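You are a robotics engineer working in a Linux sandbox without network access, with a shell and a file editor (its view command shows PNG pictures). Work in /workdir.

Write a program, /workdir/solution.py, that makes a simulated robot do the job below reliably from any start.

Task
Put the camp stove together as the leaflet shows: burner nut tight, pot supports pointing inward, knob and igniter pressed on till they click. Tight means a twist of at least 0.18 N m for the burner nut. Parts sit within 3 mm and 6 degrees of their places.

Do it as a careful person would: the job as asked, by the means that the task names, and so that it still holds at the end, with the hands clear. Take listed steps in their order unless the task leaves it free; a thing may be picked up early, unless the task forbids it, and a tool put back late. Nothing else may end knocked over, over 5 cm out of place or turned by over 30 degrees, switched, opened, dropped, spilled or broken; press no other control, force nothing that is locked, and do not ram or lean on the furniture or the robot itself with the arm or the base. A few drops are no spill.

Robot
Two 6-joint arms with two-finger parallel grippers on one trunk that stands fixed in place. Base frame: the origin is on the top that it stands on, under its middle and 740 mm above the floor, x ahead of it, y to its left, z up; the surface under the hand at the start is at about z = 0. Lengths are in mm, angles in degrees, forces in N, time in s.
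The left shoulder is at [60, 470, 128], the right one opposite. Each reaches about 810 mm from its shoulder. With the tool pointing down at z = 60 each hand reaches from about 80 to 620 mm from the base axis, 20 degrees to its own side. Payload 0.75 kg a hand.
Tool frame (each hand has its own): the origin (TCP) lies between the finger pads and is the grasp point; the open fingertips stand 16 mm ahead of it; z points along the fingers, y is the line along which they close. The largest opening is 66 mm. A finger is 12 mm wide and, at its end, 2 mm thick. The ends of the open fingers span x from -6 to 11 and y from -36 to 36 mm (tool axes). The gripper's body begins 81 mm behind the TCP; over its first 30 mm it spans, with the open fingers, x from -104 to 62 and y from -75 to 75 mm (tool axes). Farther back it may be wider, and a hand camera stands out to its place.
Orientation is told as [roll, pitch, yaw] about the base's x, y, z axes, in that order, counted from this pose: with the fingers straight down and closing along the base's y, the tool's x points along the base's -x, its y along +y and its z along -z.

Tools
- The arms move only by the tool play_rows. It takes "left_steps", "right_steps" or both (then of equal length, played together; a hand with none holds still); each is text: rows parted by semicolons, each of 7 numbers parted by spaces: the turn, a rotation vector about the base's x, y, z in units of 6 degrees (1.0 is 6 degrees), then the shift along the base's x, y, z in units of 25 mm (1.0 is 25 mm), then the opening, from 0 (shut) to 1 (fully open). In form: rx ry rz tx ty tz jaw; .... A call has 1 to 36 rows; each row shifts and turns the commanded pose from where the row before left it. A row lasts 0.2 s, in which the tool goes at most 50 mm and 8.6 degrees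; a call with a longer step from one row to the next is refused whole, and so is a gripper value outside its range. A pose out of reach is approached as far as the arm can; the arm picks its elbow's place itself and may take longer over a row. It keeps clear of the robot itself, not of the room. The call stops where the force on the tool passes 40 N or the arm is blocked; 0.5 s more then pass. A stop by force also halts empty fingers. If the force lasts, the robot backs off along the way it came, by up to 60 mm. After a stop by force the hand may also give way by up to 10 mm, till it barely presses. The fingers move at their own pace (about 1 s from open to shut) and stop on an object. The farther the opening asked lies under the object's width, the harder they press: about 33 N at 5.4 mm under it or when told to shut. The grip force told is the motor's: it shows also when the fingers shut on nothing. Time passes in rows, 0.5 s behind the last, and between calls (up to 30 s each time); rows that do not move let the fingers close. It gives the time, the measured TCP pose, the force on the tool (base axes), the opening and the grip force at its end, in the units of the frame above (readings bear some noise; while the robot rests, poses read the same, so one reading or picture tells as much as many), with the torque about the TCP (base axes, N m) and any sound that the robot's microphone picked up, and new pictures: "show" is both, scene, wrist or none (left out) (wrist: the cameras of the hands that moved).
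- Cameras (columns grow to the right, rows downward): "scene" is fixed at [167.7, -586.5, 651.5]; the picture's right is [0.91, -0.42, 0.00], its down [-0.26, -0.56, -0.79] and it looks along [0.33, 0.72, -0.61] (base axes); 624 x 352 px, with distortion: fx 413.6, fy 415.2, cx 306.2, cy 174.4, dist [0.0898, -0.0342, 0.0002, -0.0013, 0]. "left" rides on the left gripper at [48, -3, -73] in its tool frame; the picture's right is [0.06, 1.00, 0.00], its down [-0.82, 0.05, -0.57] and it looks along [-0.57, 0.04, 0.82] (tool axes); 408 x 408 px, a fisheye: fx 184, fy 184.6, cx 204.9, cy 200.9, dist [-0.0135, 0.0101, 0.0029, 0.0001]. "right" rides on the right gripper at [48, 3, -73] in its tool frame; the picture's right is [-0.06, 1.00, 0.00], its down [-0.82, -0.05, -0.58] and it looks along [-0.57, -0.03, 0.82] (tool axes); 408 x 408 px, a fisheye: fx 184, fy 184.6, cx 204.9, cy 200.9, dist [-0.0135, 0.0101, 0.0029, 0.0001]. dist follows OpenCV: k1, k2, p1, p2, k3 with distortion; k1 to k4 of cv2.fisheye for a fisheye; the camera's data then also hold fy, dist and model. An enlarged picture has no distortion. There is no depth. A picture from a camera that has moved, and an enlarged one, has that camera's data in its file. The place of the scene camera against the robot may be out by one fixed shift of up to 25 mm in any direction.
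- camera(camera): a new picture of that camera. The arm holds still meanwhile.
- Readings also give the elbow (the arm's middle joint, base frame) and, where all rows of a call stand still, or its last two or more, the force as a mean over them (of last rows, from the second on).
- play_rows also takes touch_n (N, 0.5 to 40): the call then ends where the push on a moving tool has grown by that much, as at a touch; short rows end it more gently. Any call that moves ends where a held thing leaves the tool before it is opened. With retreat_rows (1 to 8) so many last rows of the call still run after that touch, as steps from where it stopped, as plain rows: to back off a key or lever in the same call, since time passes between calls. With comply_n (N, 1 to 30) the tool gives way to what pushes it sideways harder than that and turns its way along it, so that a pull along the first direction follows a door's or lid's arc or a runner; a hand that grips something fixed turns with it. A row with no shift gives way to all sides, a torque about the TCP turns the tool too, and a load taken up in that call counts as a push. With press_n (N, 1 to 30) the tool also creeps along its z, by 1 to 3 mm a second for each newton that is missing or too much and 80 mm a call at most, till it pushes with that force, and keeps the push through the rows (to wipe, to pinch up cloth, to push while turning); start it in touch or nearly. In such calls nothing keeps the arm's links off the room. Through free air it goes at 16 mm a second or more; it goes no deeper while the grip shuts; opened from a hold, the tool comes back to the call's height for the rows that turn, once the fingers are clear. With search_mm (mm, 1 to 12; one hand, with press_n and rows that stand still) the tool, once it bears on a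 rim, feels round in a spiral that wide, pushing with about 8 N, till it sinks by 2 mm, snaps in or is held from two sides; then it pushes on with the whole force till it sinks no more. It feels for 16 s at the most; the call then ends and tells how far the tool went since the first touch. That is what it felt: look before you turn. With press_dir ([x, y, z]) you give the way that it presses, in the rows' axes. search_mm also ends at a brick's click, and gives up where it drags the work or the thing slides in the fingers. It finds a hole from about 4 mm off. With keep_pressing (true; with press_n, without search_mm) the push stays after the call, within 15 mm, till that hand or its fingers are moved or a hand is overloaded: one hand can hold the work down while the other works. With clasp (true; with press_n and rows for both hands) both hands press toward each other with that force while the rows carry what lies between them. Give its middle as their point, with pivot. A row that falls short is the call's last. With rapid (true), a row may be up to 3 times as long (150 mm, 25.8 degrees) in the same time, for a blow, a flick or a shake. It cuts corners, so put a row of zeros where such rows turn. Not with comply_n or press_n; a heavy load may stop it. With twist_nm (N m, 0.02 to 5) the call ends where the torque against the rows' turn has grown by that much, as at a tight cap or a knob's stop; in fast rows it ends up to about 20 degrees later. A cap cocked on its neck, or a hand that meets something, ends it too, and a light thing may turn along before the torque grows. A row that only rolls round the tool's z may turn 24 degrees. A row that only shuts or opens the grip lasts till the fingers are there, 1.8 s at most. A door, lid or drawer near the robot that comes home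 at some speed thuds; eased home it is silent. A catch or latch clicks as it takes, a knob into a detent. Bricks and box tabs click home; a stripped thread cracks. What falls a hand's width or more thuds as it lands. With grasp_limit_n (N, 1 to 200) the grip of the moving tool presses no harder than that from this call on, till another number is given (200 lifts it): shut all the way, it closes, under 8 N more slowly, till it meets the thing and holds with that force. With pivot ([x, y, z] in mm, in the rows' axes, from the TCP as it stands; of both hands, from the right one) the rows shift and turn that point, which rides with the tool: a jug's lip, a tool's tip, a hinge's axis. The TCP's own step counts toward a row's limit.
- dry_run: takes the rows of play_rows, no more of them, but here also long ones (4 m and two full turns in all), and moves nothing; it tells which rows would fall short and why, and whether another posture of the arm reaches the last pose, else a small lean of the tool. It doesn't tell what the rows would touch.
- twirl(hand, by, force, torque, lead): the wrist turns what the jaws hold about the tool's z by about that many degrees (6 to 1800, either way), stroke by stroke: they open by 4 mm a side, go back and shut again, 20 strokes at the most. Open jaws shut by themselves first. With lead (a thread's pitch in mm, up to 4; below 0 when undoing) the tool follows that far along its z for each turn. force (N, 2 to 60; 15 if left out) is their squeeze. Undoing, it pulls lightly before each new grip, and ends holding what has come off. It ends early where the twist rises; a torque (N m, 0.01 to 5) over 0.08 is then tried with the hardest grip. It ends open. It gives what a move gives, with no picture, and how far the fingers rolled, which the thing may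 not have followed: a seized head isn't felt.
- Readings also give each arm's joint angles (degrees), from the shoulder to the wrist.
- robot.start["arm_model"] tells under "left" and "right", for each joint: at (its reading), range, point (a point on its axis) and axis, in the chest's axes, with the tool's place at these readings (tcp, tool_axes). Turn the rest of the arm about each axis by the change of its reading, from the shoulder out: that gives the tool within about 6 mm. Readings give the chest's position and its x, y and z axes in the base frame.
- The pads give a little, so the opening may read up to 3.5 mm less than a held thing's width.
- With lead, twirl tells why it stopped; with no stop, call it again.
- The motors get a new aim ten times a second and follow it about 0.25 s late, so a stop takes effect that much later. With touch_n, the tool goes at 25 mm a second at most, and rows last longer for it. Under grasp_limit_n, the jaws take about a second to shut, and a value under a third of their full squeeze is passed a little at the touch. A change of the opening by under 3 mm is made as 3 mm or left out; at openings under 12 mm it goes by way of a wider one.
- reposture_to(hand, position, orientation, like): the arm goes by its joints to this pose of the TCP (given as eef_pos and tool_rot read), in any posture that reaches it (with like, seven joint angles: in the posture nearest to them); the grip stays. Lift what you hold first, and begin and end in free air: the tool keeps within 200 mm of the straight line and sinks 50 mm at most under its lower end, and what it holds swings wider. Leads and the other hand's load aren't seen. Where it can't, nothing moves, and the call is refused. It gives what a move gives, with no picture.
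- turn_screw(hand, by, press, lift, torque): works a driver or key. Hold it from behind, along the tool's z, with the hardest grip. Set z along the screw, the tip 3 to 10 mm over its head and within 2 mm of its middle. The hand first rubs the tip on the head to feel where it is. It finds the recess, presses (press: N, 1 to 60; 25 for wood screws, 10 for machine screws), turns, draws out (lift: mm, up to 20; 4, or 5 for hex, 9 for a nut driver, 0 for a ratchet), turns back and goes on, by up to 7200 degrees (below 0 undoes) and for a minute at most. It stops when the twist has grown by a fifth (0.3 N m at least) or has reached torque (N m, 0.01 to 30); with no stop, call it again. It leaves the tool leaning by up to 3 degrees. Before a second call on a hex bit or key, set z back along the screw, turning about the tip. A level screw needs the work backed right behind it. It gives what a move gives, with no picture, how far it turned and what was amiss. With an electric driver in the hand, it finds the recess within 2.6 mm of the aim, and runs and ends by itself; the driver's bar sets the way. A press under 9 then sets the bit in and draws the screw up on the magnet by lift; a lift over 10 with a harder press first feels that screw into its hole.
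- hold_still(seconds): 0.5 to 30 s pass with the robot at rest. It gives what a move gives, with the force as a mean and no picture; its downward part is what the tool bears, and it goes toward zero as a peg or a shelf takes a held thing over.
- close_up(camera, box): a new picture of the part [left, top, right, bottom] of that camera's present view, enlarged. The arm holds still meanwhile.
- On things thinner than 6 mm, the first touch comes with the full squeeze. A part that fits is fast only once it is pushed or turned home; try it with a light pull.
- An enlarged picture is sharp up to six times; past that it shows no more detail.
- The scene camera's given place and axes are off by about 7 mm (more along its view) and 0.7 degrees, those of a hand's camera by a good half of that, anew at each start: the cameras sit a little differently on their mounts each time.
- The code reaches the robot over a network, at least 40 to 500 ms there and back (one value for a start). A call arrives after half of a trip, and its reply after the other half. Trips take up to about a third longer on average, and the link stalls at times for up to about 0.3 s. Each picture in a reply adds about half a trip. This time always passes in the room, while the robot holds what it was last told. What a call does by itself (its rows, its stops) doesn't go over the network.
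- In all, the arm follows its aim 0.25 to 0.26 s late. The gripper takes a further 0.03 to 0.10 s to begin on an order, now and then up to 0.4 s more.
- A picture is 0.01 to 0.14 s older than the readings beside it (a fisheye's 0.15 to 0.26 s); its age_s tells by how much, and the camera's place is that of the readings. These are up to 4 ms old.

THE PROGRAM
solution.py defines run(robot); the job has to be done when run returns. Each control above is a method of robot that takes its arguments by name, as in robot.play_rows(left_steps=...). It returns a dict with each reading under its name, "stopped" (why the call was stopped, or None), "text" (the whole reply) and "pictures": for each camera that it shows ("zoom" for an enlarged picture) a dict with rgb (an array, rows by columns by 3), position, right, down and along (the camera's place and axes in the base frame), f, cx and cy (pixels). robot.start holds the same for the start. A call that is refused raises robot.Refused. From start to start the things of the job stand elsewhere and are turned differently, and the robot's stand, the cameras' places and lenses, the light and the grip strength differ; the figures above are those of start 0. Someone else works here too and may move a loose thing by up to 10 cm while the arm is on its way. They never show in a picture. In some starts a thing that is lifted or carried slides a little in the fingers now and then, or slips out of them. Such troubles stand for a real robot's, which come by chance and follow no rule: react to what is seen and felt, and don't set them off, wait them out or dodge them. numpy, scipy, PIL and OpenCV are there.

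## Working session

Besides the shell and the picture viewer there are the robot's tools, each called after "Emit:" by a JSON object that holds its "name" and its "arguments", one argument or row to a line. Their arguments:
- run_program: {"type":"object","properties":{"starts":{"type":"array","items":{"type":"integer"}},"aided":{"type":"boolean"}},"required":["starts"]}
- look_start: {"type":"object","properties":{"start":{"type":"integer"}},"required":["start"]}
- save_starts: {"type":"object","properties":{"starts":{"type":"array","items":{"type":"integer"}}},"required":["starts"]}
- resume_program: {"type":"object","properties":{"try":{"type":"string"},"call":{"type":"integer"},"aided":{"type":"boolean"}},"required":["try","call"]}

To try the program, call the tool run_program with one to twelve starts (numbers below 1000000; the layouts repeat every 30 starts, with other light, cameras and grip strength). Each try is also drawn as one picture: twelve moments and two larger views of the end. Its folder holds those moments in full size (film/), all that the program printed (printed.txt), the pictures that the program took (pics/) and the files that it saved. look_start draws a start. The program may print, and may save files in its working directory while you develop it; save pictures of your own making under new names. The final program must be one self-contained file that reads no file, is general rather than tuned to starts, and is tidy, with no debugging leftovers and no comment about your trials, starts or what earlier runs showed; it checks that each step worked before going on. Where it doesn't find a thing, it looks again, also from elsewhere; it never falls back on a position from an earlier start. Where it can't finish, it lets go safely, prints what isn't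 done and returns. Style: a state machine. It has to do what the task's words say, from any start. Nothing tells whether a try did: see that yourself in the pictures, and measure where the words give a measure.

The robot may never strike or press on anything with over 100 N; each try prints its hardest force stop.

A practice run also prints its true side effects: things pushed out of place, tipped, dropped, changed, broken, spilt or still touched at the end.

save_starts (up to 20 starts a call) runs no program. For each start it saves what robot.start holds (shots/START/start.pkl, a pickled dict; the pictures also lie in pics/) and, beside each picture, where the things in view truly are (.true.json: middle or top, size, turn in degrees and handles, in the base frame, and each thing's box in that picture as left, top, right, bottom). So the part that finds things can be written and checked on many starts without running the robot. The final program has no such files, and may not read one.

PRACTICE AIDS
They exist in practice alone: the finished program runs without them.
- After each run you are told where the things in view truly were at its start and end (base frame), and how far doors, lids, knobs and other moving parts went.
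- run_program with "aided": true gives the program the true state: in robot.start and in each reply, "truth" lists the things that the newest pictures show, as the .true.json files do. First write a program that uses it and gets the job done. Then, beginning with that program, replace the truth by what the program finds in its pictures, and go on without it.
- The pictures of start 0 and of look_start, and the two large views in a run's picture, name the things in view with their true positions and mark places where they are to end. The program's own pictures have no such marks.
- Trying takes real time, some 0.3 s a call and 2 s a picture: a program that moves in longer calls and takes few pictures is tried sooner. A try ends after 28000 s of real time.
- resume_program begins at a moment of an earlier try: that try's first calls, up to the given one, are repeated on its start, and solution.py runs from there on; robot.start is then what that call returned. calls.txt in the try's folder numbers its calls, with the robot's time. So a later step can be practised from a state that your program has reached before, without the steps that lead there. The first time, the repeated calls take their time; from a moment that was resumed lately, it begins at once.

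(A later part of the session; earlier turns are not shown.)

```bash
cd /workdir && cat src/30_vision.py src/40_arm.py
```

```text
# ------------------------------------------------------------------ vision

TABLE_COLOUR = np.array([1.0, 0.9, 0.75], np.float32)
# Each Colour against the table's, in logarithms: brightness, red over green, blue over green.
TINTS = np.array([(-0.08, 0.01, -0.03), (-0.78, -0.10, 0.20), (-0.03, -0.08, 0.13), (-0.08, 0.05, -0.50),
                  (-0.30, 0.26, -0.39), (-0.65, 0.64, 0.09), (-0.22, -0.37, 0.0)], np.float32)
CELL = 2.0  # of the maps in which things are sought


def camera_pose(picture):
    pose = shift(*picture["position"])
    axes = np.array([picture["right"], picture["down"], picture["along"]], float).T
    pose[:3, :3] = Rotation.from_matrix(axes).as_matrix()
    return pose


def lens_pixels(picture, points):
    """Where points of the camera's frame show in a picture."""
    centre = np.array([picture["cx"], picture["cy"]])
    if picture.get("model") != "fisheye":
        return centre + picture["f"] * points[..., :2] / np.maximum(points[..., 2:], 1e-3)
    off = np.maximum(length(points[..., :2]), 1e-9)
    angle = np.arctan2(off, points[..., 2])
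    bent = angle * np.polyval(np.r_[picture["dist"][::-1], 1], angle ** 2)
    return centre + points[..., :2] * (bent / off)[..., None] * (picture["f"], picture["fy"])


def map_cells(xs, ys, height):
    x, y = np.meshgrid(xs, ys, indexing="ij")
    return np.stack([x, y, np.full(x.shape, height)], -1)


def wood_colour(picture):
    """The table's colour in a wide picture, or None if too little of it shows."""
    cells = map_cells(np.arange(100, 500, 8), np.arange(-440, 440, 8), 0.0).reshape(-1, 3)
    pixels = np.rint(lens_pixels(picture, carry(inverse(camera_pose(picture)), cells))).astype(int)
    x, y = pixels[length(pixels - (picture["cx"], picture["cy"])) < 150].T
    colours = cv2.blur(picture["rgb"].astype(np.float32), (3, 3))[y, x] + 1
    red, green, blue = colours.T
    wood = (red > 70) & (np.abs(green / red - 0.9) < 0.18) & (np.abs(blue / green - 0.82) < 0.16)
    return np.median(colours[wood], axis=0) if wood.sum() > 100 else None


def classify(colours):
    """The Colour nearest to each of these balanced colours."""
    red, green, blue = np.moveaxis(np.log((colours + 0.03) / (TABLE_COLOUR + 0.03)), -1, 0)
    tints = np.stack([green, red - green, blue - green], -1)
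    return length((tints[..., None, :] - TINTS) * np.float32([0.35, 1.0, 0.8])).argmin(-1)


def best_place(cells, inner, outer, outline, reach, yaws):
    """Lays an outline over a map at each place and yaw; gives the best score and that pose.

    outline(points) tells how far points lie outside the thing, which is no wider than reach
    about its origin. The score is the mean of inner within it plus the mean of outer round it.
    """
    span = CELL * np.arange(-int(reach / CELL) - 8, int(reach / CELL) + 9)
    best = -np.inf, None
    for yaw in yaws:
        gap = outline(carry(about_z(-yaw), map_cells(span, span, 0.0)))
        within, around = (gap < 0).astype(np.float32), ((gap > 4) & (gap < 14)).astype(np.float32)
        scores = (cv2.filter2D(inner, -1, within / within.sum(), borderType=cv2.BORDER_CONSTANT)
                  + cv2.filter2D(outer, -1, around / around.sum(), borderType=cv2.BORDER_CONSTANT))
        if scores.max() > best[0]:
            best = scores.max(), standing(*cells.reshape(-1, 3)[scores.argmax(), :2], yaw)
    return best


@dataclass
class Match:
    """A shape laid over a picture."""
    pose: np.ndarray
    share: float        # of its visible edge samples, those that were found
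    found: int
    spread: np.ndarray  # covariance of the pose, in its own frame


class View:
    """A hand camera's picture, balanced on the table's colour, with the camera's true place."""

    def __init__(self, picture, arm):
        self.picture = picture
        self.joints = backward(arm.shoulder, camera_pose(picture) @ inverse(arm.told_mount))
        self.arm = arm
        self.width = arm.width
        self.colour = picture["rgb"].astype(np.float32) * (TABLE_COLOUR / arm.wood)
        self.smooth = cv2.GaussianBlur(self.colour, (0, 0), 0.8)
        self.size = np.array(self.colour.shape[1::-1])

    @property
    def tool(self):
        return self.arm.pose_at(self.joints)

    @property
    def camera(self):
        return self.tool @ self.arm.mount

    def eye_in(self, pose):
        return carry(inverse(pose), origin(self.camera))

    def pixels(self, pose, points):
        return lens_pixels(self.picture, carry(inverse(self.camera) @ pose, points))

    def shows(self, pose, points, blockers):
        """Which points of a thing are in the picture and behind neither a finger nor a blocker."""
        pixels = self.pixels(pose, points)
        return (((pixels > 3) & (pixels < self.size - 4)).all(-1)
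                & ~behind_fingers(carry(inverse(self.tool) @ pose, points), origin(self.arm.mount), self.width)
                & unhidden(carry(pose, points), origin(self.camera), blockers, 1.0))

    def _indices(self, pose, points):
        x, y = np.moveaxis(np.clip(np.rint(self.pixels(pose, points)), 0, self.size - 1).astype(int), -1, 0)
        return y, x

    def colours_at(self, pose, points):
        return self.smooth[self._indices(pose, points)]

    # Seeking things in a wide picture

    @cached_property
    def labels(self):
        """The Colour of each pixel; the hand and the picture's rim count as hidden."""
        labels = classify(self.colour)
        y, x = np.indices(labels.shape)
        labels[(np.hypot(x - self.picture["cx"], y - self.picture["cy"]) > 185) | (y > 330)] = Colour.HIDDEN
        for side in (1, -1):
            tip = self.pixels(self.tool, finger_corners(self.width, side)[2])
            out, down = side * (x - tip[0]), y - tip[1]
            labels[(out > 0.25 * down - 7) & (down > 0.2 * out - 7)] = Colour.HIDDEN
        return labels

    def labels_at(self, points):
        return self.labels[self._indices(np.eye(4), points)]

    def seek(self, colour, height, outline, reach, yaws=(0,), known=()):
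        """Seeks an outline of this colour at this height, apart from the known solids; see best_place."""
        x, y, _ = carry(self.camera, (0, 0, 170))
        cells = map_cells(np.arange(x - 300, min(x + 300, 720), CELL), np.arange(y - 300, y + 300, CELL), height)
        labels = self.labels_at(cells)
        coloured = np.flatnonzero(labels == colour)
        eye, points = origin(self.camera), cells.reshape(-1, 3)[coloured]
        free = unhidden(eye + (points - eye) * eye[2] / (eye[2] - height), eye, known, 5.0)
        labels.flat[coloured[~free]] = Colour.HIDDEN
        gains = np.full(len(Colour), 0.3, np.float32)
        gains[[Colour.WOOD, Colour.HIDDEN, colour]] = -0.3, -0.5, 1.0
        return best_place(cells, gains[labels], -(labels == colour).astype(np.float32), outline, reach, yaws)

    def hole_in_wood(self, pose, place):
        """How much darker than the wood all round it the darkest spot near this place is."""
        centres = place + map_cells(np.arange(-12, 13, 2), np.arange(-12, 13, 2), 0.0).reshape(-1, 3)
        rings = centres[:, None] + edge_arc((0, 0, 0), 14, 12)[:, :3]
        wooden = (self.labels_at(carry(pose, rings)) == Colour.WOOD).mean(1) > 0.7
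        return (wooden * (self.colours_at(pose, rings).mean(-1).min(1) - self.colours_at(pose, centres).mean(-1))).max()

    # Fitting a shape's edges

    def _normals(self, pose, edges):
        """The samples' pixels, and the directions across their edges toward the inner side."""
        here, ahead, inner = self.pixels(pose, edges[:, :3] + 0.1 * np.stack([0 * edges[:, :3], edges[:, 3:6],
                                                                              edges[:, 6:9]]))
        normals = unit(ahead - here)[:, ::-1] * (-1, 1)
        return here, normals * np.where(((inner - here) * normals).sum(1) < 0, -1, 1)[:, None]

    @staticmethod
    def _strength(step, contrast):
        return np.where(contrast.any(-1), (step * contrast).sum(-1), length(step))

    def _candidates(self, pose, edges, reach, turns):
        """The few poses within reach (along the pose's axes) at which the edges fit roughly."""
        middle = edges[:, :3].mean(0)
        eye = self.eye_in(pose)
        distance = length(eye - middle)
        sight = unit(eye - middle)
        across = unit(np.cross(sight, (0.1, 0.2, 1.0)))
        axes = np.array([across, np.cross(sight, across), sight])
        pixel = 1 / length(np.diff(self.pixels(pose, [middle, middle + across]), axis=0))[0]
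        blur = np.clip(max(reach) / pixel / 16, 1.5, 4.0)
        step = 1.3 * blur * pixel
        steps = step * np.array([1, 1, min(8.0, 0.7 * distance / length(edges[:, :3] - middle).max())])
        counts = (np.abs(axes) @ reach / steps).astype(int)
        ticks = [size * np.arange(-count, count + 1) for size, count in zip(steps, counts)]
        grid = np.stack(np.meshgrid(*ticks), -1).reshape(-1, 3) @ axes
        grid = grid[(np.abs(grid) <= np.array(reach) + step).all(1)].astype(np.float32)
        soft = cv2.GaussianBlur(self.colour, (0, 0), blur)
        slope_y, slope_x = (np.pad(s * 2.5 * blur, ((1, 1), (1, 1), (0, 0))) for s in np.gradient(soft, axis=(0, 1)))
        few = edges[::1 + len(edges) // 130]
        contrast = few[:, 9:].astype(np.float32)
        found = []
        for turn in turns:
            turned = pose @ turned_about(middle, turn, np.eye(4))
            normals = self._normals(turned, few)[1].astype(np.float32)
            for some in np.array_split(grid, 1 + len(grid) // 3000):
                pixels = np.rint(self.pixels(turned, few[:, :3] + some[:, None])) + 1
                x, y = np.clip(pixels, 0, self.size + 1).astype(int).transpose(2, 0, 1)
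                rise = slope_x[y, x] * normals[:, :1] + slope_y[y, x] * normals[:, 1:]
                score = np.tanh(self._strength(rise, contrast) / 0.3).sum(1)
                found += [(score[i], turned, some[i]) for i in np.argsort(-score)[:12]]
        chosen = []
        for _, turned, move in sorted(found, key=lambda item: -item[0]):
            if len(chosen) < 4 and all(np.abs(axes @ (move - other) / steps).max() > 1.5 for _, other in chosen):
                chosen.append((turned, move))
        return [turned @ shift(*move) for turned, move in chosen], 2 * blur

    def _trace(self, pose, edges, reach):
        """For each sample, the nearest strong edge within reach (pixels) across it."""
        pixels, normals = self._normals(pose, edges)
        offsets = np.arange(-np.ceil(reach) - 1.5, np.ceil(reach) + 1.6, 0.5)
        x, y = (pixels[:, None] + offsets[:, None] * normals[:, None]).transpose(2, 0, 1)
        profile = np.dstack([map_coordinates(self.smooth[..., c], [y, x], order=1, mode="nearest") for c in range(3)])
        strength = self._strength(profile[:, 4:] - profile[:, :-4], edges[:, None, 9:])
        before, peak, after, offsets = strength[:, :-2], strength[:, 1:-1], strength[:, 2:], offsets[3:-3]
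        worth = np.where((peak >= before) & (peak > after) & (peak > 0.045), np.sqrt(np.abs(peak)), 0)
        best = (np.arange(len(edges)), (worth * np.exp(-(offsets / reach) ** 2)).argmax(1))
        fine = 0.25 * (before - after)[best] / np.minimum((before - 2 * peak + after)[best], -1e-9)
        ok = worth[best] > 0
        return ok, (pixels + (offsets[best[1]] + np.where(ok, fine, 0))[:, None] * normals)[ok], normals[ok]

    def _refine(self, pose, outline, expected, doubt, reach):
        """Draws the outline onto the picture's edges, held to the expected pose by its doubt."""
        nudges = [from_vector(1e-3 * axis) for axis in np.eye(6)]
        prior = np.diag(1 / np.square(doubt))
        for span in (reach, 0.7 * reach, 0.5 * reach, 2.5, 2.0):
            span = max(span, 2.0)
            edges = outline(pose)
            if len(edges) < 12:
                return None
            ok, marks, normals = self._trace(pose, edges, span)
            points = edges[ok, :3]
            for _ in range(3):
                moved = np.stack([points] + [carry(nudge, points) for nudge in nudges])
                gaps = ((self.pixels(pose, moved) - marks) * normals).sum(-1)
                jacobian = (gaps[1:] - gaps[0]).T / 1e-3
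                weights = 1 / (1 + (gaps[0] / (0.3 * span)) ** 2) / (0.5 * span) ** 2
                information = jacobian.T @ (weights[:, None] * jacobian)
                pull = jacobian.T @ (weights * gaps[0]) + prior @ to_vector(inverse(expected) @ pose)
                pose = pose @ from_vector(-np.linalg.solve(information + prior, pull))
        found = np.exp(-(gaps[0] / 1.3) ** 2).sum()
        return Match(pose, found / len(edges), int(found), np.linalg.inv(information + 1e-4 * np.eye(6)))

    def match(self, expected, edges_from, reach, doubt, turns=((0, 0, 0),), blockers=None):
        """Finds a shape near its expected pose; edges_from(eye) gives its edges in its own frame.

        It is sought within reach along its axes and at these turns (rotation vectors). doubt is how
        far each of its three turns and three shifts may be off. Without blockers, nothing hides it.
        """
        def outline(pose):
            edges = edges_from(self.eye_in(pose))
            return edges if blockers is None else edges[self.shows(pose, edges[:, :3], blockers)]

        nothing = Match(expected, 0.0, 0, np.eye(6))
        if len(outline(expected)) < 12:
            return nothing
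        starts, span = self._candidates(expected, outline(expected), reach, turns)
        matches = [self._refine(start, outline, expected, np.array(doubt, float), span) for start in starts]
        return max(filter(None, matches), key=lambda match: match.share * match.found, default=nothing)

    def match_resting(self, shape, expected, blockers, reach, swivel=0.0, sag=0.5, rise=5.0):
        """Finds a thing that may have slid by reach, swivelled, risen or sunk, and seem tilted by sag."""
        up = expected[2, :3]
        upright = np.abs(up) > 0.7
        turns = np.linspace(-swivel, swivel, 1 + 2 * int(swivel / 3))[:, None] * up
        doubt = np.r_[np.where(upright, swivel + 2, sag), np.where(upright, rise, reach)]
        return self.match(expected, shape.edges, np.where(upright, rise, reach), doubt, turns, blockers)

    def paint_share(self, shape, pose, blockers):
        """How much of a round part's paint shows in its own colour at this pose."""
        shares = []
        for colour, radius, height in shape.side_paint if lean(pose) > 45 else shape.paint:
            points = edge_arc((0, 0, height), radius, 24)[:, :3]
            facing = unhidden(points, self.eye_in(pose), shape.solids, -0.15)
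            points = points[facing & self.shows(pose, points, blockers)]
            if len(points):
                shares.append(np.mean(classify(self.colours_at(pose, points)) == colour))
        return np.mean(shares) if shares else 0.0


# -------------------------------------------------------------------- arms

# How far each joint's command must lead before friction lets the joint move, with the hand 450 mm out.
STICTION = np.array([0.08, 0.67, 0.30, 0.11, 0.15, 0.09])
STIFFNESS = np.radians([43e3, 265e3, 227e3, 10e3, 37e3, 10.4e3])   # N mm for a degree of lead
SAG = np.array([0, 1.3, 0, 0, 0, 0])    # how far the joints hang below their commands


class Link:
    """The way to the robot; it keeps the newest readings and notes when a click is heard."""

    def __init__(self, robot):
        self.robot = robot
        self.readings = dict(robot.start)
        self.clicked = False

    def call(self, control, **arguments):
        try:
            reply = getattr(self.robot, control)(**arguments)
        except self.robot.Refused as refusal:
            raise Trouble(f"{control} was refused: {refusal}") from refusal
        self.readings.update(reply)
        self.clicked |= any(line.startswith("heard") and ("snap" in line or "click" in line)
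                            for line in reply["text"].splitlines())
        return reply


class Arm:
    """One arm. Its poses are true ones: the readings, put right by what its camera has seen."""

    def __init__(self, link, side):
        self.link, self.side = link, side
        start = link.robot.start
        self.shoulder = np.add(start["arm_model"][side]["point"][1], start["chest position"])
        self.sign = np.sign(self.shoulder[1])
        self.lens = start["pictures"][side]
        self.told_mount = inverse(self._read_pose()) @ camera_pose(self.lens)
        self.fingers_mount = self.mount = self.told_mount
        self.offsets = np.zeros(6)
        self.aim = self.joints
        self.jaw = OPENING
        self.wood = np.array([195.0, 175.0, 146.0], np.float32)
        self.balance(self.lens)

    def _read_pose(self):
        pose = shift(*self.link.readings[self.side + "_eef_pos"])
        pose[:3, :3] = Rotation.from_euler("xyz", self.link.readings[self.side + "_tool_rot"], degrees=True).as_matrix()
        return pose @ about_y(180)

    @property
    def joints(self):
        return backward(self.shoulder, self._read_pose())

    @property
    def width(self):
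        return self.link.readings[self.side + "_width"]

    @property
    def push(self):
        """The force with which the hand bears down, friction included."""
        return self.link.readings[self.side + "_force"][2]

    @property
    def twist(self):
        """The torque with which the hand turns what it holds clockwise."""
        return -np.dot(self.link.readings[self.side + "_wrist_torque"], self.pose[:3, 2])

    @property
    def pose(self):
        return self.pose_at(self.joints)

    @property
    def stiction(self):
        """The joints' friction as a lead; the shoulder's grows with the load that it bears."""
        return STICTION * (1, length((origin(self.pose) - self.shoulder)[:2]) / 450, 1, 1, 1, 1)

    def pose_at(self, joints):
        return forward(self.shoulder, joints + self.offsets)

    def joints_for(self, poses):
        return backward(self.shoulder, poses) - self.offsets

    def slack(self, poses):
        """How far each pose is from the joints' limits and its forearm from the trunk; below 0 it is ruled out."""
        joints, shoulder = self.joints_for(poses), self.shoulder[:2]
        reach = poses[..., :2, 3] - HAND * poses[..., :2, 2] - shoulder
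        nearest = shoulder + np.clip(-(reach @ shoulder) / (reach ** 2).sum(-1), 0, 1)[..., None] * reach
        return np.minimum(np.minimum(joints - JOINT_LOW, JOINT_HIGH - joints).min(-1), (length(nearest) - 58) / 2)

    def azimuth(self, point):
        return bearing(np.asarray(point)[:2] - self.shoulder[:2])

    # Moving

    def _rows(self, aims):
        """The rows that take the command through these joint angles, cut to the allowed size."""
        rows, last = [], self.aim
        for aim in aims:
            a, b = forward(self.shoulder, last - SAG), forward(self.shoulder, aim - SAG)
            most = 8.0 if (aim - last)[:5].any() else 22.0
            pieces = 1 + int(max(angle_between(a, b) / most, length(origin(b) - origin(a)) / 45))
            for k in range(1, pieces + 1):
                b = forward(self.shoulder, last + (aim - last) * k / pieces - SAG)
                numbers = np.r_[to_vector(b @ inverse(a))[:3] / 6, (origin(b) - origin(a)) / 25, self.jaw / OPENING]
                rows.append(" ".join(f"{number:.4f}" for number in numbers))
                a = b
            last = aim
        return rows

    def command(self, aims, **options):
        """Plays commanded joint angles and gives the reply."""
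        rows = self._rows(aims)
        self.aim = np.array(aims[-1])
        for first in range(0, len(rows), 36):
            reply = self.link.call("play_rows", **{self.side + "_steps": ";".join(rows[first:first + 36])}, **options)
            if reply["stopped"] or "out of reach" in reply["text"]:
                self.aim = self.joints
                break
        return reply

    def follow(self, path, rest=1, touching=False, **options):
        """Moves through joint angles, each joint's command leading by its friction."""
        before, stiction = self.joints, self.stiction
        lead = np.clip(self.aim - before, -stiction, stiction)
        aims, last = [], before
        for k, joints in enumerate(path):
            ahead = path[min(k + 1, len(path) - 1)] - last
            lead = np.where(np.abs(ahead) > 0.04, np.sign(ahead) * stiction, lead)
            aims.append(joints + lead)
            last = joints
        reply = self.command(aims + aims[-1:] * rest, **options)
        if not touching:
            if reply["stopped"] or "out of reach" in reply["text"]:
                raise Trouble(f"the {self.side} arm was held up ({reply['stopped'] or 'out of reach'})")
            now, stiction = self.joints, self.stiction
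            moved = (now - before) * np.sign(lead) > 0.12
            self.aim = now + np.where(moved, np.sign(lead) * stiction, np.clip(self.aim - now, -stiction, stiction))
        return reply

    def line(self, start, end, step):
        """Joint angles along the straight way between two poses, easing in and out."""
        turn, move = to_vector(end @ inverse(start))[:3], origin(end) - origin(start)
        count = 1 + int(1.3 * max(length(move) / step, length(turn) / 6))
        share = np.arange(1, count + 1) / count
        share = 0.4 * share + 0.6 * share ** 2 * (3 - 2 * share)
        return [self.joints_for(shift(*s * move) @ turned_about(origin(start), s * turn, start)) for s in share]

    def swing(self, start, end):
        """Joint angles along the joints' own straight way between two poses."""
        first, last = self.joints_for(start), self.joints_for(end)
        count = 1 + int(max(np.abs(last - first).max() / 7, length(origin(end) - origin(start)) / 32))
        return [first + (last - first) * k / count for k in range(1, count + 1)]

    def glide(self, pose, step=15.0, **options):
        return self.follow(self.line(self.pose, pose, step), **options)

    def settle(self, pose, point=FINGERTIPS, across=0.6, height=1.0):
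        """Corrects the hand till a point of it is where it would be at the pose, asking less with each try."""
        for ease in np.linspace(1, 2.5, 8):
            miss = origin(self.pose @ point) - origin(pose @ point)
            if length(miss[:2]) < ease * across and abs(miss[2]) < ease * height:
                return
            self.follow([self.joints_for(pose)], rest=2)

    def strain(self, joints, point, force):
        """The lead that makes the joints push with this force (a vector) at a point of the tool."""
        places = np.array([origin(self.pose_at(joints + nudge) @ point) for nudge in 1e-3 * np.eye(6)])
        rates = (places - origin(self.pose_at(joints) @ point)) / 1e-3
        return np.degrees(rates @ force) / STIFFNESS

    def press(self, pose, point, force, rows=6):
        """Moves toward the pose while a downward push at a point of the tool grows to this force."""
        start, joints = self.aim, self.joints_for(pose)
        strain = self.strain(joints, point, (0, 0, -force))
        end = joints + strain + np.clip(3 * strain, -self.stiction, self.stiction)
        return self.command([start + (end - start) * min(1, k / rows) for k in range(1, rows + 3)])

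    def roll(self, angle, step=8.0, **options):
        """Turns the wrist alone, to this commanded angle."""
        start, count = self.aim, 1 + int(abs(angle - self.aim[5]) / step)
        return self.command([np.r_[start[:5], start[5] + (angle - start[5]) * min(1, k / count)]
                             for k in range(1, count + 3)], **options)

    def relax(self):
        self.command([self.joints] * 2)

    def set_jaw(self, width):
        self.jaw = float(np.clip(width, 0, OPENING))
        self.command([self.aim] * 2)

    # Seeing

    def balance(self, picture):
        wood = wood_colour(picture)
        if wood is not None:
            self.wood = wood

    def look(self):
        picture = self.link.call("camera", camera=self.side)["pictures"][self.side]
        self.balance(picture)
        return View(picture, self)

    def look_at(self, points, margin=0.0):
        """An enlarged picture that takes in these points and a margin round them."""
        local = carry(inverse(self.pose @ self.mount), np.atleast_2d(points))
        pixels = lens_pixels(self.lens, local)
        extra = self.lens["f"] * np.arctan(margin / length(local))[:, None]
        low, high = (pixels - extra).min(0), (pixels + extra).max(0)
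        middle, half = (low + high) / 2, np.maximum((high - low) / 2, 34)
        margins = np.where(half < 45, 15, 45)   # a wide picture is stretched too much near the rim
        low, high = np.clip(middle - half, margins, 320), np.clip(middle + half, 88, 408 - margins)
        reply = self.link.call("close_up", camera=self.side, box=[int(v) for v in np.r_[low, high]])
        return View(reply["pictures"]["zoom"], self)

    def find_fingers(self):
        """Finds where the camera really sits, from how the open fingers show in it."""
        edges = carry_edges(inverse(FINGERTIPS), finger_edges(self.width))
        view = self.look_at(carry(self.pose @ FINGERTIPS, edges[:, :3]), 12)
        expected = view.tool @ FINGERTIPS
        match = view.match(expected, lambda eye: edges, (14, 12, 14), (0.3, 0.3, 0.3, 8, 8, 8))
        if match.share < 0.6:
            raise Trouble(f"the {self.side} camera does not make out its fingers")
        self.fingers_mount = self.mount = FINGERTIPS @ inverse(match.pose) @ view.camera


class Calibration:
    """Works out the arms' joint offsets from the poses in which their cameras saw the stove."""
    DOUBT = np.r_[[1.8] * 6, [0.25] * 3, 0.7, 0.7, 0.3]
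    LOOSENESS = np.diag(np.square([0.15, 0.15, 0.15, 0.7, 0.7, 0.7]))

    def __init__(self, arms, stove):
        self.arms = arms
        self.errors = np.zeros((len(arms), 12))     # of each arm's joints and camera mount
        self.place = np.r_[origin(stove)[:2], bearing(stove[:3, 0])]
        self.sightings = []
        self.misfit = 0.0                           # of the sighting that fits worst

    def _mount(self, index, errors):
        return FINGERTIPS @ from_vector(errors[6:]) @ inverse(FINGERTIPS) @ self.arms[index].fingers_mount

    def _misfits(self, unknowns):
        errors, stove = unknowns[:-3].reshape(self.errors.shape), standing(*unknowns[-3:])
        mounts = [self._mount(index, row) for index, row in enumerate(errors)]
        parts = [(errors / self.DOUBT).ravel()]
        for index, joints, camera_in_stove, weight in self.sightings:
            camera = forward(self.arms[index].shoulder, joints + errors[index, :6]) @ mounts[index]
            parts.append(weight @ to_vector(camera_in_stove @ inverse(camera) @ stove))
        return np.concatenate(parts)

    def add(self, view, match):
        """Takes in a sighting of the stove."""
        weight = np.linalg.inv(np.linalg.cholesky(match.spread + self.LOOSENESS))
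        self.sightings.append((self.arms.index(view.arm), view.joints, inverse(match.pose) @ view.camera, weight))
        fit = least_squares(self._misfits, np.r_[self.errors.ravel(), self.place], loss="soft_l1", f_scale=2.0,
                            xtol=1e-5, ftol=1e-4)
        self.errors, self.place = fit.x[:-3].reshape(self.errors.shape), fit.x[-3:]
        for index, arm in enumerate(self.arms):
            arm.offsets, arm.mount = self.errors[index, :6], self._mount(index, self.errors[index])
        self.misfit = length(fit.fun[self.errors.size:].reshape(-1, 6)).max()
```

```bash
cd /workdir && cat src/50_scene.py
```

```text
# ------------------------------------------------------- what stands where

@dataclass(eq=False)
class Piece:
    """A thing of the job, and what is known about it."""
    shape: object
    seats: list = ()
    carrier: object = None      # the arm or piece that it rides on; None on the table
    place: np.ndarray = None    # its pose on the carrier
    lost: bool = True
    lying: bool = False         # it was found on its side, and is not on its seat yet
    seat: Seat = None           # the seat that it has been put on
    firm: bool = False          # it needs no more pressing or screwing
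    home: bool = False          # and it has been seen to sit right
    misses: int = 0             # looks in a row that did not find it

    @property
    def pose(self):
        return self.place if self.carrier is None else self.carrier.pose @ self.place

    @property
    def solids(self):
        return [solid.moved(self.pose) for solid in self.shape.solids]

    @property
    def grips(self):
        return self.shape.side_grips if self.lying else self.shape.grips

    @property
    def held(self):
        return isinstance(self.carrier, Arm)

    @property
    def loose(self):
        return self.carrier is None and isinstance(self.shape, Turned)

    @property
    def clearance(self):
        """How far above its seat it is."""
        return origin(self.place)[2] - origin(self.seat.pose)[2]

    def ride(self, carrier, pose):
        self.carrier, self.place = carrier, pose if carrier is None else inverse(carrier.pose) @ pose
        self.lost = False

    def slide_to(self, seen):
        """Takes over the place and yaw at which it was seen; it stays level and at its height."""
        pose = self.pose
        turn = to_vector(seen @ inverse(pose))[2]
        turned = turned_about(origin(pose), (0, 0, turn), pose)
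        self.ride(self.carrier, shift(*(origin(seen) - origin(pose))[:2]) @ turned)

    def put_on(self, stove, seat, height=0.0):
        self.ride(stove, stove.pose @ seat.pose @ shift(z=max(height, 0)))
        self.seat, self.lying = seat, False

    def lose(self):
        """It is not where it was thought to be."""
        self.carrier, self.place = None, self.pose
        self.lost, self.seat, self.firm, self.home = True, None, False, False


@dataclass
class Find:
    """A part as it may rest in a picture."""
    part: Piece
    guess: np.ndarray   # the level pose from which it was matched
    match: Match
    worth: float        # the share of its edges times the share of its paint


class Scene:
    """The things on the table, and the ways to find them in pictures."""

    def __init__(self):
        self.stove, self.block, self.leaflet = Piece(STOVE), Piece(BLOCK), Piece(LEAFLET)
        self.parts = [Piece(shape, seats) for shape, seats in STEPS]
        self.nut, self.igniter = (self.alike(shape)[0] for shape in (NUT, IGNITER))
        self.supports = self.alike(SUPPORT)
        for support, slot in zip(self.supports, BLOCK.slots):
            support.carrier, support.place, support.lost = self.block, slot, False

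    def alike(self, shape):
        return [part for part in self.parts if part.shape is shape]

    def before(self, part):
        return self.parts[:self.parts.index(part)]

    def riders(self, carrier):
        return [part for part in self.parts if part.carrier is carrier]

    def known(self, but=()):
        return [piece for piece in [self.stove, self.block, self.leaflet] + self.parts
                if not piece.lost and piece not in but and not (piece.carrier is self.block and self.block.lost)]

    def solids(self, but=()):
        return ROBOT + [solid for piece in self.known(but) for solid in piece.solids]

    def free_seats(self, part):
        taken = [other.seat for other in self.parts]
        return [seat for seat in part.seats if seat not in taken]

    def due(self):
        """The part of the first step that is not done; of like parts, one that is in hand or on its seat."""
        waiting = [part for part in self.parts if not part.home]
        alike = [part for part in waiting if part.shape is waiting[0].shape]
        return min(alike, key=lambda part: (not part.held, part.seat is None, part.lost), default=None)

    def missing(self):
        return [piece for piece in [self.stove, self.block] + self.parts if piece.lost]

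    def blockers(self, piece):
        """What may hide a piece, apart from itself."""
        return [solid for solid in self.solids(but=[piece]) if solid.distance(origin(piece.pose)) < 200]

    # Finding a thing near where it is expected

    def _match(self, arm, piece, expected, reach, **doubts):
        view = arm.look_at(carry(expected, piece.shape.landmarks), reach + 3)
        match = view.match_resting(piece.shape, expected, self.blockers(piece), reach, **doubts)
        piece.misses = 0 if match.share > piece.shape.least_share else piece.misses + 1
        if piece.misses:
            if piece.seat is None or piece.misses > 3:
                (self.block if piece.carrier is self.block else piece).lose()
            raise Trouble(f"the {piece.shape.name} is not seen where it was")
        return match.pose

    def locate(self, arm, piece, reach, swivel, carrier_too=True):
        """Looks at a piece and gives its pose as this arm sees it."""
        if piece.seat:
            stove = self.locate(arm, self.stove, reach, swivel) if carrier_too else self.stove.pose
            return self.locate_on(arm, piece, stove)
        upright_round = isinstance(piece.shape, Turned) and not piece.lying
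        pose = self._match(arm, piece, piece.pose, reach, swivel=0 if upright_round else swivel)
        if piece.carrier is self.block:
            self.block.slide_to(pose @ inverse(piece.place))
        else:
            piece.slide_to(pose)
        return pose

    def locate_on(self, arm, part, stove):
        """Looks at a part on its seat, given the stove's pose as this arm sees it."""
        pose = self._match(arm, part, stove @ part.place, 2.5, sag=2.0, rise=8)
        part.put_on(self.stove, part.seat, origin(inverse(stove @ part.seat.pose) @ pose)[2])
        return pose

    def see_in_hand(self, arm, part, reach):
        """Looks how a held part has slid between the pads or swung about them; tells if it was made out."""
        view = arm.look_at(carry(part.pose, part.shape.landmarks), reach + 4)
        expected = view.tool @ part.place
        blockers = None if part.shape is SUPPORT else self.blockers(part)   # its narrow face shows between the pads
        closing = np.abs(part.place[1, :3]) > 0.7

        def match(slide, swing, turn=0):
            slides, swings = np.where(closing, 1.5, slide), np.where(closing, swing, 1)
            return view.match(expected, part.shape.edges, slides, np.r_[swings, slides], [turn * closing], blockers)

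        best = match(reach, 4)
        if best.share < 0.8:
            for turn in range(-24, 25, 6):
                slid = match(12, 20, turn)
                if slid.share > best.share + 0.06 and slid.found > best.found:
                    best = slid
        part.misses = 0 if best.share > part.shape.least_share else part.misses + 1
        if not part.misses:
            part.place = inverse(view.tool) @ best.pose
        return not part.misses

    # Seeking in a wide picture; each find is confirmed in an enlarged one

    def seek(self, view, piece):
        if piece is self.stove:
            self._seek_stove(view)
        elif piece is self.block:
            self._seek_block(view)
        elif isinstance(piece.shape, Turned):
            self._seek_part(view, piece)

    @staticmethod
    def spot_stove(view, yaws=range(0, 360, 10)):
        """The stove's rough pose in a wide picture, or None."""
        score, pose = view.seek(Colour.GREEN, STOVE.top, footprint(STOVE.solids[:2], 10), 140, yaws)
        return pose if score > 0.62 else None

    def sight_stove(self, arm, rough):
        """An enlarged view of the stove and its match, for an arm that may be far from where it is read."""
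        view = arm.look_at(carry(rough, STOVE.landmarks), 20)
        self.stove.place = rough
        return view, view.match_resting(STOVE, rough, self.blockers(self.stove), 18, swivel=9, sag=4, rise=22)

    def _seek_stove(self, view):
        rough = self.spot_stove(view)
        if rough is not None:
            match = self.sight_stove(view.arm, rough)[1]
            if match.share > STOVE.least_share:
                self.stove.slide_to(match.pose)

    def _seek_block(self, view):
        supports = self.riders(self.block)
        tops = [box((-31, -3.5, 60), (11, 3.5, 80)).moved(support.place) for support in supports]
        first = self.block.place is None
        yaws = np.arange(0, 180, 5) if first else bearing(self.block.place[:3, 0]) + np.arange(-45, 46, 5)
        score, pose = view.seek(Colour.GREY, 79.5, footprint(tops, 76), 70, yaws, self.solids())
        if score < 0.42:
            return
        if first:
            # The supports look the same from both sides; the block's long end has a hole.
            pose = max(pose, pose @ about_z(180), key=lambda side: view.hole_in_wood(side, BLOCK.hole))
        slot = min((support.place for support in supports), key=lambda place: view.eye_in(pose @ place)[1] ** 2)
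        close = view.arm.look_at(carry(pose @ slot, SUPPORT.landmarks), 14)
        match = close.match_resting(SUPPORT, pose @ slot, [BLOCK.solids[0].moved(pose)], 8, swivel=6, sag=1.5, rise=8)
        if match.share < SUPPORT.least_share:
            return
        if first and view.hole_in_wood(pose, BLOCK.hole) < 0.25 and self.block.misses < 3:
            self.block.misses += 1
        else:
            self.block.place = pose
            self.block.slide_to(match.pose @ inverse(slot))

    def _seek_part(self, view, part):
        shape = part.shape
        rest = rests(shape, shape.slim)[0]
        height = shape.radius + 2 if shape.slim else shape.height - 1
        outline = footprint([solid.moved(rest) for solid in shape.solids], height)
        score, place = view.seek(shape.colour, height, outline, 30, range(0, 360, 30) if shape.slim else (0,),
                                 self.solids())
        if score < 0.42:
            return
        close = view.arm.look_at(carry(place @ rest, shape.landmarks), 14)
        alike = [other for other in self.parts if other.carrier is None and isinstance(other.shape, Turned)
                 and other.shape.colour == shape.colour and abs(other.shape.radius - shape.radius) < 2]
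        best = self._identify(close, place, alike, shape.slim)
        if best.match.share < 0.72 and not (shape.slim or shape.flat):
            fallen = self._identify(close, place, alike, True)
            best = fallen if fallen.match.share > max(best.match.share + 0.05, 0.62) else best
        if best.worth > 0.35 and best.match.share > shape.least_share:
            news = best.part.lost
            best.part.place, best.part.lying = best.guess, lean(best.guess) > 45
            best.part.slide_to(best.match.pose)
            if part.lost and news:
                self._seek_part(view, part)

    def _identify(self, view, place, parts, lying):
        """Which of these parts shows best at a place of the table, all standing or all lying."""
        blockers, finds = self.solids(but=parts), []
        for part in parts:
            for rest in rests(part.shape, lying, 45):
                match = view.match_resting(part.shape, place @ rest, blockers, 12, swivel=12 * lying, sag=1.0)
                worth = match.share * view.paint_share(part.shape, match.pose, blockers)
                finds.append(Find(part, place @ rest, match, worth))
        return max(finds, key=lambda find: find.worth)

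    def find_leaflet(self, views):
        """Finds the leaflet's stand by where the table is covered in all of these wide pictures."""
        cells = map_cells(np.arange(420, 750, CELL), np.arange(-560, 560, CELL), 0.0)
        labels = np.array([view.labels_at(cells) for view in views])
        table = (labels == Colour.WOOD).any(0).astype(np.float32)
        covered = (labels != Colour.HIDDEN).any(0) - table
        front = footprint([box((0, -210, -9), (90, 210, 9))], 0)
        score, pose = best_place(cells, covered - table, table, front, 230, range(-20, 21, 2))
        if score > 0.9:
            self.leaflet.ride(None, pose)
            for piece in self.known(but=[self.leaflet]):
                if piece.carrier is None and self.leaflet.solids[0].distance(origin(piece.pose) * (1, 1, 0)) < 0:
                    piece.place, piece.lost = None, True    # it was only one of the leaflet's pictures
```

```bash
cd /workdir && cat src/60_planner.py
```

```text
# ---------------------------------------------------------------- planning

TRAVEL_HEIGHT = 120.0   # hands and their loads pass over all but the leaflet at this height
WIND = 150.0            # the wrist turns the nut from minus this angle to this angle
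DETOUR = 4.0            # what it costs to put a part down elsewhere first
DRAGGING = 2.5          # what it costs to drag the stove
HOPELESS = 25.0         # what a step counts that no hand can do


@dataclass(frozen=True)
class Stance:
    """How a hand stands at a thing."""
    arm: Arm
    grip: Grip
    spin: np.ndarray        # of the grip about the thing's axis
    tool: np.ndarray
    cost: float
    in_way: Piece = None    # a loose part that has to go first


@dataclass(frozen=True)
class Move:
    """A piece is taken in one stance and brought to another, at a seat or on the table.

    Without a second stance, it is on its seat already and is to be screwed or pressed home.
    """
    piece: Piece
    take: Stance
    put: Stance
    seat: Seat = None

    @property
    def cost(self):
        return self.take.grip.cost + self.take.cost + self.put.cost

    @property
    def opening(self):
        return opening_for(self.piece.shape, self.take.grip)


def cheapest(options):
    return min(filter(None, options), key=lambda option: option.cost, default=None)


def effort(arm, tools, rise):
    """What it costs an arm to stand at each of these poses and to rise from there; infinite if it cannot."""
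    raised = shift(z=rise) @ tools
    joints, slack = arm.joints_for(tools), np.minimum(arm.slack(tools), arm.slack(raised))
    steady = np.abs(arm.joints_for(raised) - joints).max(-1) < 45
    cost = (np.clip(1 - slack / 12, 0, 1) + (joints[..., 3] / 90) ** 2 + 0.4 * (joints[..., 5] / 170) ** 2
            + 8 * np.abs(tools[..., 2, 1]))
    return np.where((slack > 0) & steady, cost, np.inf)


def room(tools, width, solids):
    """The room between the solids and the hand at each pose; 1 is ample, and at 0 they touch."""
    points, radii = hand_balls(width)
    places = points @ tools[:, :3, :3].transpose(0, 2, 1) + tools[:, None, :3, 3]
    gaps = np.min([solid.distance(places) for solid in solids], axis=0) - radii
    return (gaps / np.minimum(2 + 0.6 * (TIP_Z - points[:, 2]), 14)).min(-1)


def pinch(rooms):
    return np.where(rooms > 0.3, 3 * np.clip(1 - rooms, 0, 1) ** 2, np.inf)


def rise_at(piece, seat=None):
    """How far the hand must be able to go straight up from a piece."""
    return max(piece.shape.bite, seat.entry if seat else 0) + 12


class Planner:
    """Chooses hands, grips, places and ways."""

    def __init__(self, scene, arms):
        self.scene, self.arms = scene, arms
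        self.failures = []      # the stances in which something went wrong

    # Stances

    def _crowding(self, piece, grip, tools):
        """What the hand's surroundings cost at each pose, and the loose part that is in its way there."""
        width, middle = opening_for(piece.shape, grip), origin(tools[0])
        others = [other for other in self.scene.known(but=[piece]) if not other.held]
        fixed = ROBOT + [solid for other in others if not other.loose for solid in other.solids]
        costs = pinch(room(tools, width, [TABLE] + [solid for solid in fixed if solid.distance(middle) < 260]))
        in_way = np.full(len(tools), None)
        for other in others:
            if other.loose and length(origin(other.pose) - middle) < 220:
                extra = pinch(room(tools, width, other.solids))
                in_way[np.isinf(extra)] = other
                costs += np.minimum(extra, DETOUR + 2)
        return costs, in_way

    def _shunning(self, arm, tools):
        """What each pose costs for being like one in which something went wrong."""
        costs = np.zeros(len(tools))
        for failure in self.failures:
            if failure.arm is arm:
                near = length(tools[:, :3, 3] - origin(failure.tool)) < 30
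                costs += 0.7 * near * np.clip(1 - angle_between(tools, failure.tool) / 50, 0, 1)
        return costs

    def _around(self, arm, piece, grip, pose, seat=None):
        """The arm's stances with this grip all round a piece at this pose."""
        tools = pose @ piece.shape.spins @ inverse(grip.held)
        costs = effort(arm, tools, rise_at(piece, seat))
        usable = costs < 8
        if not usable.any():
            return []
        spins, tools = piece.shape.spins[usable], tools[usable]
        crowding, in_way = self._crowding(piece, grip, tools)
        costs = costs[usable] + crowding + self._shunning(arm, tools)
        return [Stance(arm, grip, spins[k], tools[k], costs[k], in_way[k]) for k in np.flatnonzero(np.isfinite(costs))]

    def stance(self, arm, piece, grip, pose, seat=None):
        return cheapest(self._around(arm, piece, grip, pose, seat))

    def stances(self, piece, pose, seat=None, steepest=180):
        """The best stance of each free arm with each grip that is tilted by no more than steepest."""
        stances = [self.stance(arm, piece, grip, pose, seat) for arm in self.arms for grip in piece.grips
                   if abs(grip.tilt) <= steepest and not self.scene.riders(arm)]
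        return list(filter(None, stances))

    def viewpoints(self, part, favourite):
        """Arms and the poses from above which they can look at a part on the stove, the easiest first."""
        options = []
        for arm in self.arms:
            for grip in part.grips:
                tools = part.pose @ part.shape.spins[::5] @ inverse(grip.held)
                costs = effort(arm, tools, rise_at(part)) + grip.cost + 2 * (arm is not favourite)
                options += [(cost, arm, tool) for cost, tool in zip(costs, tools) if cost < 12 and grip.tilt < 40]
        return [option[1:] for option in sorted(options, key=lambda option: option[0])]

    def twister(self, arm, nut):
        """The stance in which the arm turns the nut, with the wrist wound back, or None."""
        tools = nut.pose @ ANY_SPIN @ inverse(SPIN_GRIP.held)
        crowding, _ = self._crowding(nut, SPIN_GRIP, tools)
        cost = effort(arm, tools, rise_at(nut)).min() + crowding.max()
        if np.isinf(cost):
            return None
        best = np.abs(arm.joints_for(tools)[:, 5] + WIND).argmin()
        return Stance(arm, SPIN_GRIP, ANY_SPIN[best], tools[best], cost + self._shunning(arm, tools)[best])

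    def finisher(self, part):
        """The stance from which a part on its seat is best screwed or pressed home, or None."""
        if part.shape is NUT:
            return cheapest(self.twister(arm, part) for arm in self.arms)
        return cheapest(replace(stance, cost=stance.cost + stance.grip.cost + abs(stance.grip.tilt) / 20)
                        for stance in self.stances(part, part.pose, steepest=30))

    # Moves

    def _takes(self, part):
        """The stances in which a part can be taken; for a held part, the one that it is in."""
        if part.held:
            tilt = np.degrees(np.arccos(-part.place[2, 2]))
            return [Stance(part.carrier, Grip(part.place, tilt, 0.0), np.eye(4), part.carrier.pose, 0.0)]
        return self.stances(part, part.pose)

    def _moves(self, piece, takes, pose, seat=None):
        for take in takes:
            put = self.stance(take.arm, piece, take.grip, pose, seat)
            if put:
                yield Move(piece, take, put, seat)

    def delivery(self, parts):
        """The best move that brings one of these like parts to a free seat, or None."""
        moves = []
        for part in parts:
            takes = [take for take in self._takes(part) if abs(take.grip.tilt) < 52]
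            for seat in self.scene.free_seats(part):
                moves += self._moves(part, takes, self.scene.stove.pose @ seat.pose, seat)
        return cheapest(moves)

    def _spots(self, part, keep_clear):
        """Free places on the table, each with what its narrowness and distance cost."""
        cells = map_cells(np.arange(130, 470, 20), np.arange(-380, 390, 20), 8.0).reshape(-1, 3)
        solids = self.scene.solids(but=[part]) + keep_clear
        gaps = np.min([solid.distance(cells) for solid in solids], axis=0) - part.shape.radius
        farthest = np.max([length(cells - arm.shoulder) for arm in self.arms], axis=0)
        costs = np.clip(70 - gaps, 0, None) / 25 + np.clip(farthest - 540, 0, None) / 100
        spots = []
        for index in np.argsort(costs):
            if gaps[index] > 25 and len(spots) < 24 and all(length(cells[index] - other) > 45 for other, _ in spots):
                spots.append((cells[index], costs[index]))
        return spots

    def relay(self, part, keep_clear=(), limit=np.inf):
        """The best move that puts a part down at a free place, counting its way on to its seat.

        Gives None unless both together cost less than the limit.
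        """
        takes = sorted((take for take in self._takes(part) if not take.in_way), key=lambda take: take.cost)
        seat = part.seats[0]
        puts = self.stances(replace(part, carrier=None), self.scene.stove.pose @ seat.pose, seat, steepest=45)
        best, least = None, limit
        for cell, cost in self._spots(part, list(keep_clear)) if takes else ():
            for rest in rests(part.shape, part.lying):
                pose = shift(*cell[:2]) @ rest
                onward = cheapest(self._moves(part, puts, pose))
                total = cost + (onward.cost if onward else HOPELESS)
                if total < least:
                    move = cheapest(move for move in self._moves(part, takes, pose) if not move.put.in_way)
                    if move and total + move.cost < least:
                        best, least = move, total + move.cost
        return best

    # The stove's place

    def _burden(self, part, seat, places):
        """What a step would cost by reach alone, with the stove at each of these places."""
        def put(arm, grip):
            tools = (places @ seat.pose)[:, None] @ part.shape.spins[::2] @ inverse(grip.held)
            return effort(arm, tools, rise_at(part, seat)).min(1)

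        puts = {(arm, grip): grip.cost + put(arm, grip)
                for arm in self.arms for grip in part.grips if abs(grip.tilt) <= 45}
        anyhow = np.min(list(puts.values()), axis=0)
        ways = [anyhow + (HOPELESS if part.shape is SUPPORT else DETOUR)]
        if part not in self.scene.known() or part.seat or part.held:
            ways.append(anyhow)
        else:
            ways += [take.cost + puts[take.arm, take.grip] for take in self.stances(part, part.pose, steepest=45)]
        cost = np.min(ways, axis=0)
        if seat.perch:
            steep = [grip for grip in part.shape.grips if 0 <= grip.tilt <= 20]
            finishing = [SPIN_GRIP] if part.shape is NUT else steep
            cost += np.min([grip.cost + put(arm, grip) for arm in self.arms for grip in finishing], axis=0)
        return np.minimum(cost, HOPELESS + length(places[:, :2, 3] - (250, 0)) / 50)

    def _cramping(self, place):
        """What it would cost to get at the igniter and its hole with the stove at this place and built up."""
        if self.scene.igniter.seat:
            return 0.0
        future = Scene()
        future.block, future.leaflet = self.scene.block, self.scene.leaflet
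        future.stove.ride(None, place)
        planner, igniter = Planner(future, self.arms), future.igniter
        for part in future.before(igniter):
            part.put_on(future.stove, future.free_seats(part)[0])
        seat, igniter.lying = igniter.seats[0], True
        stances = [cheapest(planner.stance(arm, igniter, grip, place @ seat.pose, seat)
                            for arm in self.arms for grip in igniter.grips if abs(grip.tilt) <= 45)]
        if not self.scene.igniter.lost:
            stances.append(cheapest(planner.stances(igniter, self.scene.igniter.pose)))
        return sum(stance.cost if stance else HOPELESS for stance in stances)

    def _burdens(self, places):
        """What the remaining steps would cost at each place: those before the nut, and the others."""
        early, late = np.zeros((2, len(places)))
        sockets = iter(self.scene.free_seats(self.scene.supports[0]))
        for part in self.scene.parts:
            if not part.firm:
                seat = part.seat or (next(sockets) if part.shape is SUPPORT else part.seats[0])
                total = early if part in self.scene.before(self.scene.nut) else late
                total += self._burden(part, seat, places)
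        return early, late

    def _in_path(self, place):
        """The pieces that the stove would meet on its straight way to a place."""
        start = self.scene.stove.pose
        way = np.linspace(0, 1, 16)[:, None, None] * (origin(place) - origin(start))
        points = carry(start, STOVE.landmarks * (1, 1, 0.3)) + way

        def met(solids):
            gaps = np.min([solid.distance(points) for solid in solids], axis=(0, 2))
            return gaps.min() < min(18, gaps[0] - 2)

        others = [other for other in self.scene.known(but=[self.scene.stove]) if other.carrier is None]
        return [other for other in others if met(other.solids)] + [None] * bool(met(ROBOT))

    def drag(self):
        """The move that drags the stove to a better place, or clears its way there; None if it is best left."""
        stove, nut = self.scene.stove, self.scene.nut
        ways = map_cells(np.arange(175, 430, 15), np.arange(-190, 120, 15), 0.0).reshape(-1, 3) - origin(stove.pose)
        ways = np.vstack([np.zeros(3), ways[length(ways) > 25]])
        places = np.array([shift(*way) @ stove.pose for way in ways])
        early, late = self._burdens(places)
        # While earlier steps are due, a second drag can still mend the later ones.
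        cap = late.min() + DRAGGING + 3.5 if not all(part.firm for part in self.scene.before(nut)) else np.inf
        bounds = early + np.minimum(late, cap) + length(ways) / 150

        def burden(index):
            return early[index] + min(late[index] + self._cramping(places[index]), cap) + length(ways[index]) / 150

        best, least = None, burden(0) - DRAGGING
        handle = nut if nut.carrier is stove else stove
        if bounds.min() >= least:
            return None
        takes = [take for arm in self.arms for grip in handle.grips
                 for take in self._around(arm, handle, grip, handle.pose) if not take.in_way]
        for index in np.argsort(bounds)[:150]:
            if bounds[index] >= least:
                break
            met = self._in_path(places[index])
            if bounds[index] + DETOUR * len(met) >= least or not all(other and other.loose for other in met):
                continue
            move = self._dragging(handle, takes, ways[index])
            cost = burden(index) + DETOUR * len(met) + move.cost / 2 if move else np.inf
            if cost < least:
                best, least = (move, met, ways[index]), cost
        if best is None:
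            return None
        move, met, way = best
        swept = [solid.moved(shift(*share * way)) for solid in stove.solids[:2] for share in np.linspace(0, 1, 6)]
        return self.relay(met[0], swept) if met else move

    @staticmethod
    def _dragging(handle, takes, way):
        """The best move in which the hand keeps its orientation all along this way, or None.

        The pull should lie along the line on which the fingers close; across it, the handle creeps out of them.
        """
        moves = []
        takes = [replace(take, cost=take.cost + 6 * (1 - np.dot(take.tool[:3, 1], unit(way)) ** 2)) for take in takes]
        for take in sorted(takes, key=lambda take: take.cost + take.grip.cost)[:24]:
            tools = np.array([shift(*share * way) @ take.tool for share in np.linspace(0, 1, 5)])
            cost = effort(take.arm, tools, rise_at(handle)).max()
            if np.isfinite(cost) and np.abs(np.diff(take.arm.joints_for(tools), axis=0)).max() < 45:
                moves.append(Move(handle, take, replace(take, tool=tools[-1], cost=cost)))
        return cheapest(moves)

    def next_move(self, part):
        """What to do next so that this part, or one like it, gets home; None if no hand can do anything."""
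        held = part.held
        if held and part.misses > 1 and part.shape is not SUPPORT:
            return self.relay(part)     # it sits askew in the fingers, and is best taken anew
        move = None if held else self.drag()
        if move:
            return move
        if part.seat:
            stance = self.finisher(part)
            move = stance and Move(part, stance, None, part.seat)
        else:
            move = self.delivery([part] if held else [other for other in self.scene.known()
                                                      if other.shape is part.shape and not other.seat])
            if part.shape is not SUPPORT and (move is None or move.cost > DETOUR + 2):
                move = self.relay(part, limit=move.cost - DETOUR - 1 if move else np.inf if held else HOPELESS) or move
        if move is None:
            return None
        crowded = [stance for stance in (move.take, move.put) if stance and stance.in_way]
        return self.clearing(crowded[0]) if crowded else move

    def clearing(self, stance):
        """The move that takes away the loose part that is in a stance's way, or None."""
        return self.relay(stance.in_way, [cylinder(110, 0, 50, *origin(stance.tool)[:2])])

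    # Ways

    def _lowest(self, arm, tools):
        """The height of the lowest point of the hand and its load at each pose."""
        points = [hand_balls(OPENING)[0]] + [carry(part.place, part.shape.landmarks) for part in self.scene.riders(arm)]
        return (tools[..., 2, :3] @ np.vstack(points).T).min(-1) + tools[..., 2, 3]

    def ascent(self, arm, pose):
        """From a pose to the height for travel: straight up while the arm reaches, then leaning outward."""
        ups = [shift(z=z) @ pose for z in np.linspace(max(0, TRAVEL_HEIGHT - self._lowest(arm, pose)), 0, 12)]
        axis = about_z(arm.azimuth(origin(pose)))[:3, 1]
        leaning = [turned_about(origin(ups[0]), -angle * axis, ups[0]) for angle in range(0, 60, 4)]

        def reached(other):
            return arm.slack(other) > 0 and np.abs(arm.joints_for(other) - arm.joints_for(pose)).max() < 100

        straight = next(filter(reached, ups), pose)
        return [pose, straight, next(filter(reached, leaning), straight)]

    def route(self, arm, goal):
        """Joint angles that take the hand up, across and down to a pose."""
        def lines(poses):
            legs = [(a, b) for a, b in pairwise(poses) if not np.allclose(a, b, atol=0.01)]
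            return [joints for a, b in legs for joints in arm.line(a, b, 22)]

        def tucked(pose):
            return standing(*arm.shoulder[:2], arm.azimuth(origin(pose))) @ shift(300, 0, 250) @ pointing_down(0)

        up, down = self.ascent(arm, arm.pose), self.ascent(arm, goal)[::-1]
        start, end = up[-1], down[0]
        tall = ROBOT + ([] if self.scene.leaflet.lost else self.scene.leaflet.solids)
        ways = []
        for stops in ([], [tucked(start)], [tucked(end)], [tucked(start), tucked(end)]):
            across = [joints for a, b in pairwise([start] + stops + [end]) for joints in arm.swing(a, b)]
            tools = np.array([start] + [arm.pose_at(joints) for joints in across])
            ease = np.minimum(room(tools, OPENING, tall), (self._lowest(arm, tools) - TRAVEL_HEIGHT + 28) / 14)
            ways.append((min(ease.min() / max(min(1.0, 0.8 * ease[0], 0.8 * ease[-1]), 0.1), 1.0), across))
        return lines(up) + max(ways, key=lambda way: way[0])[1] + lines(down)
```

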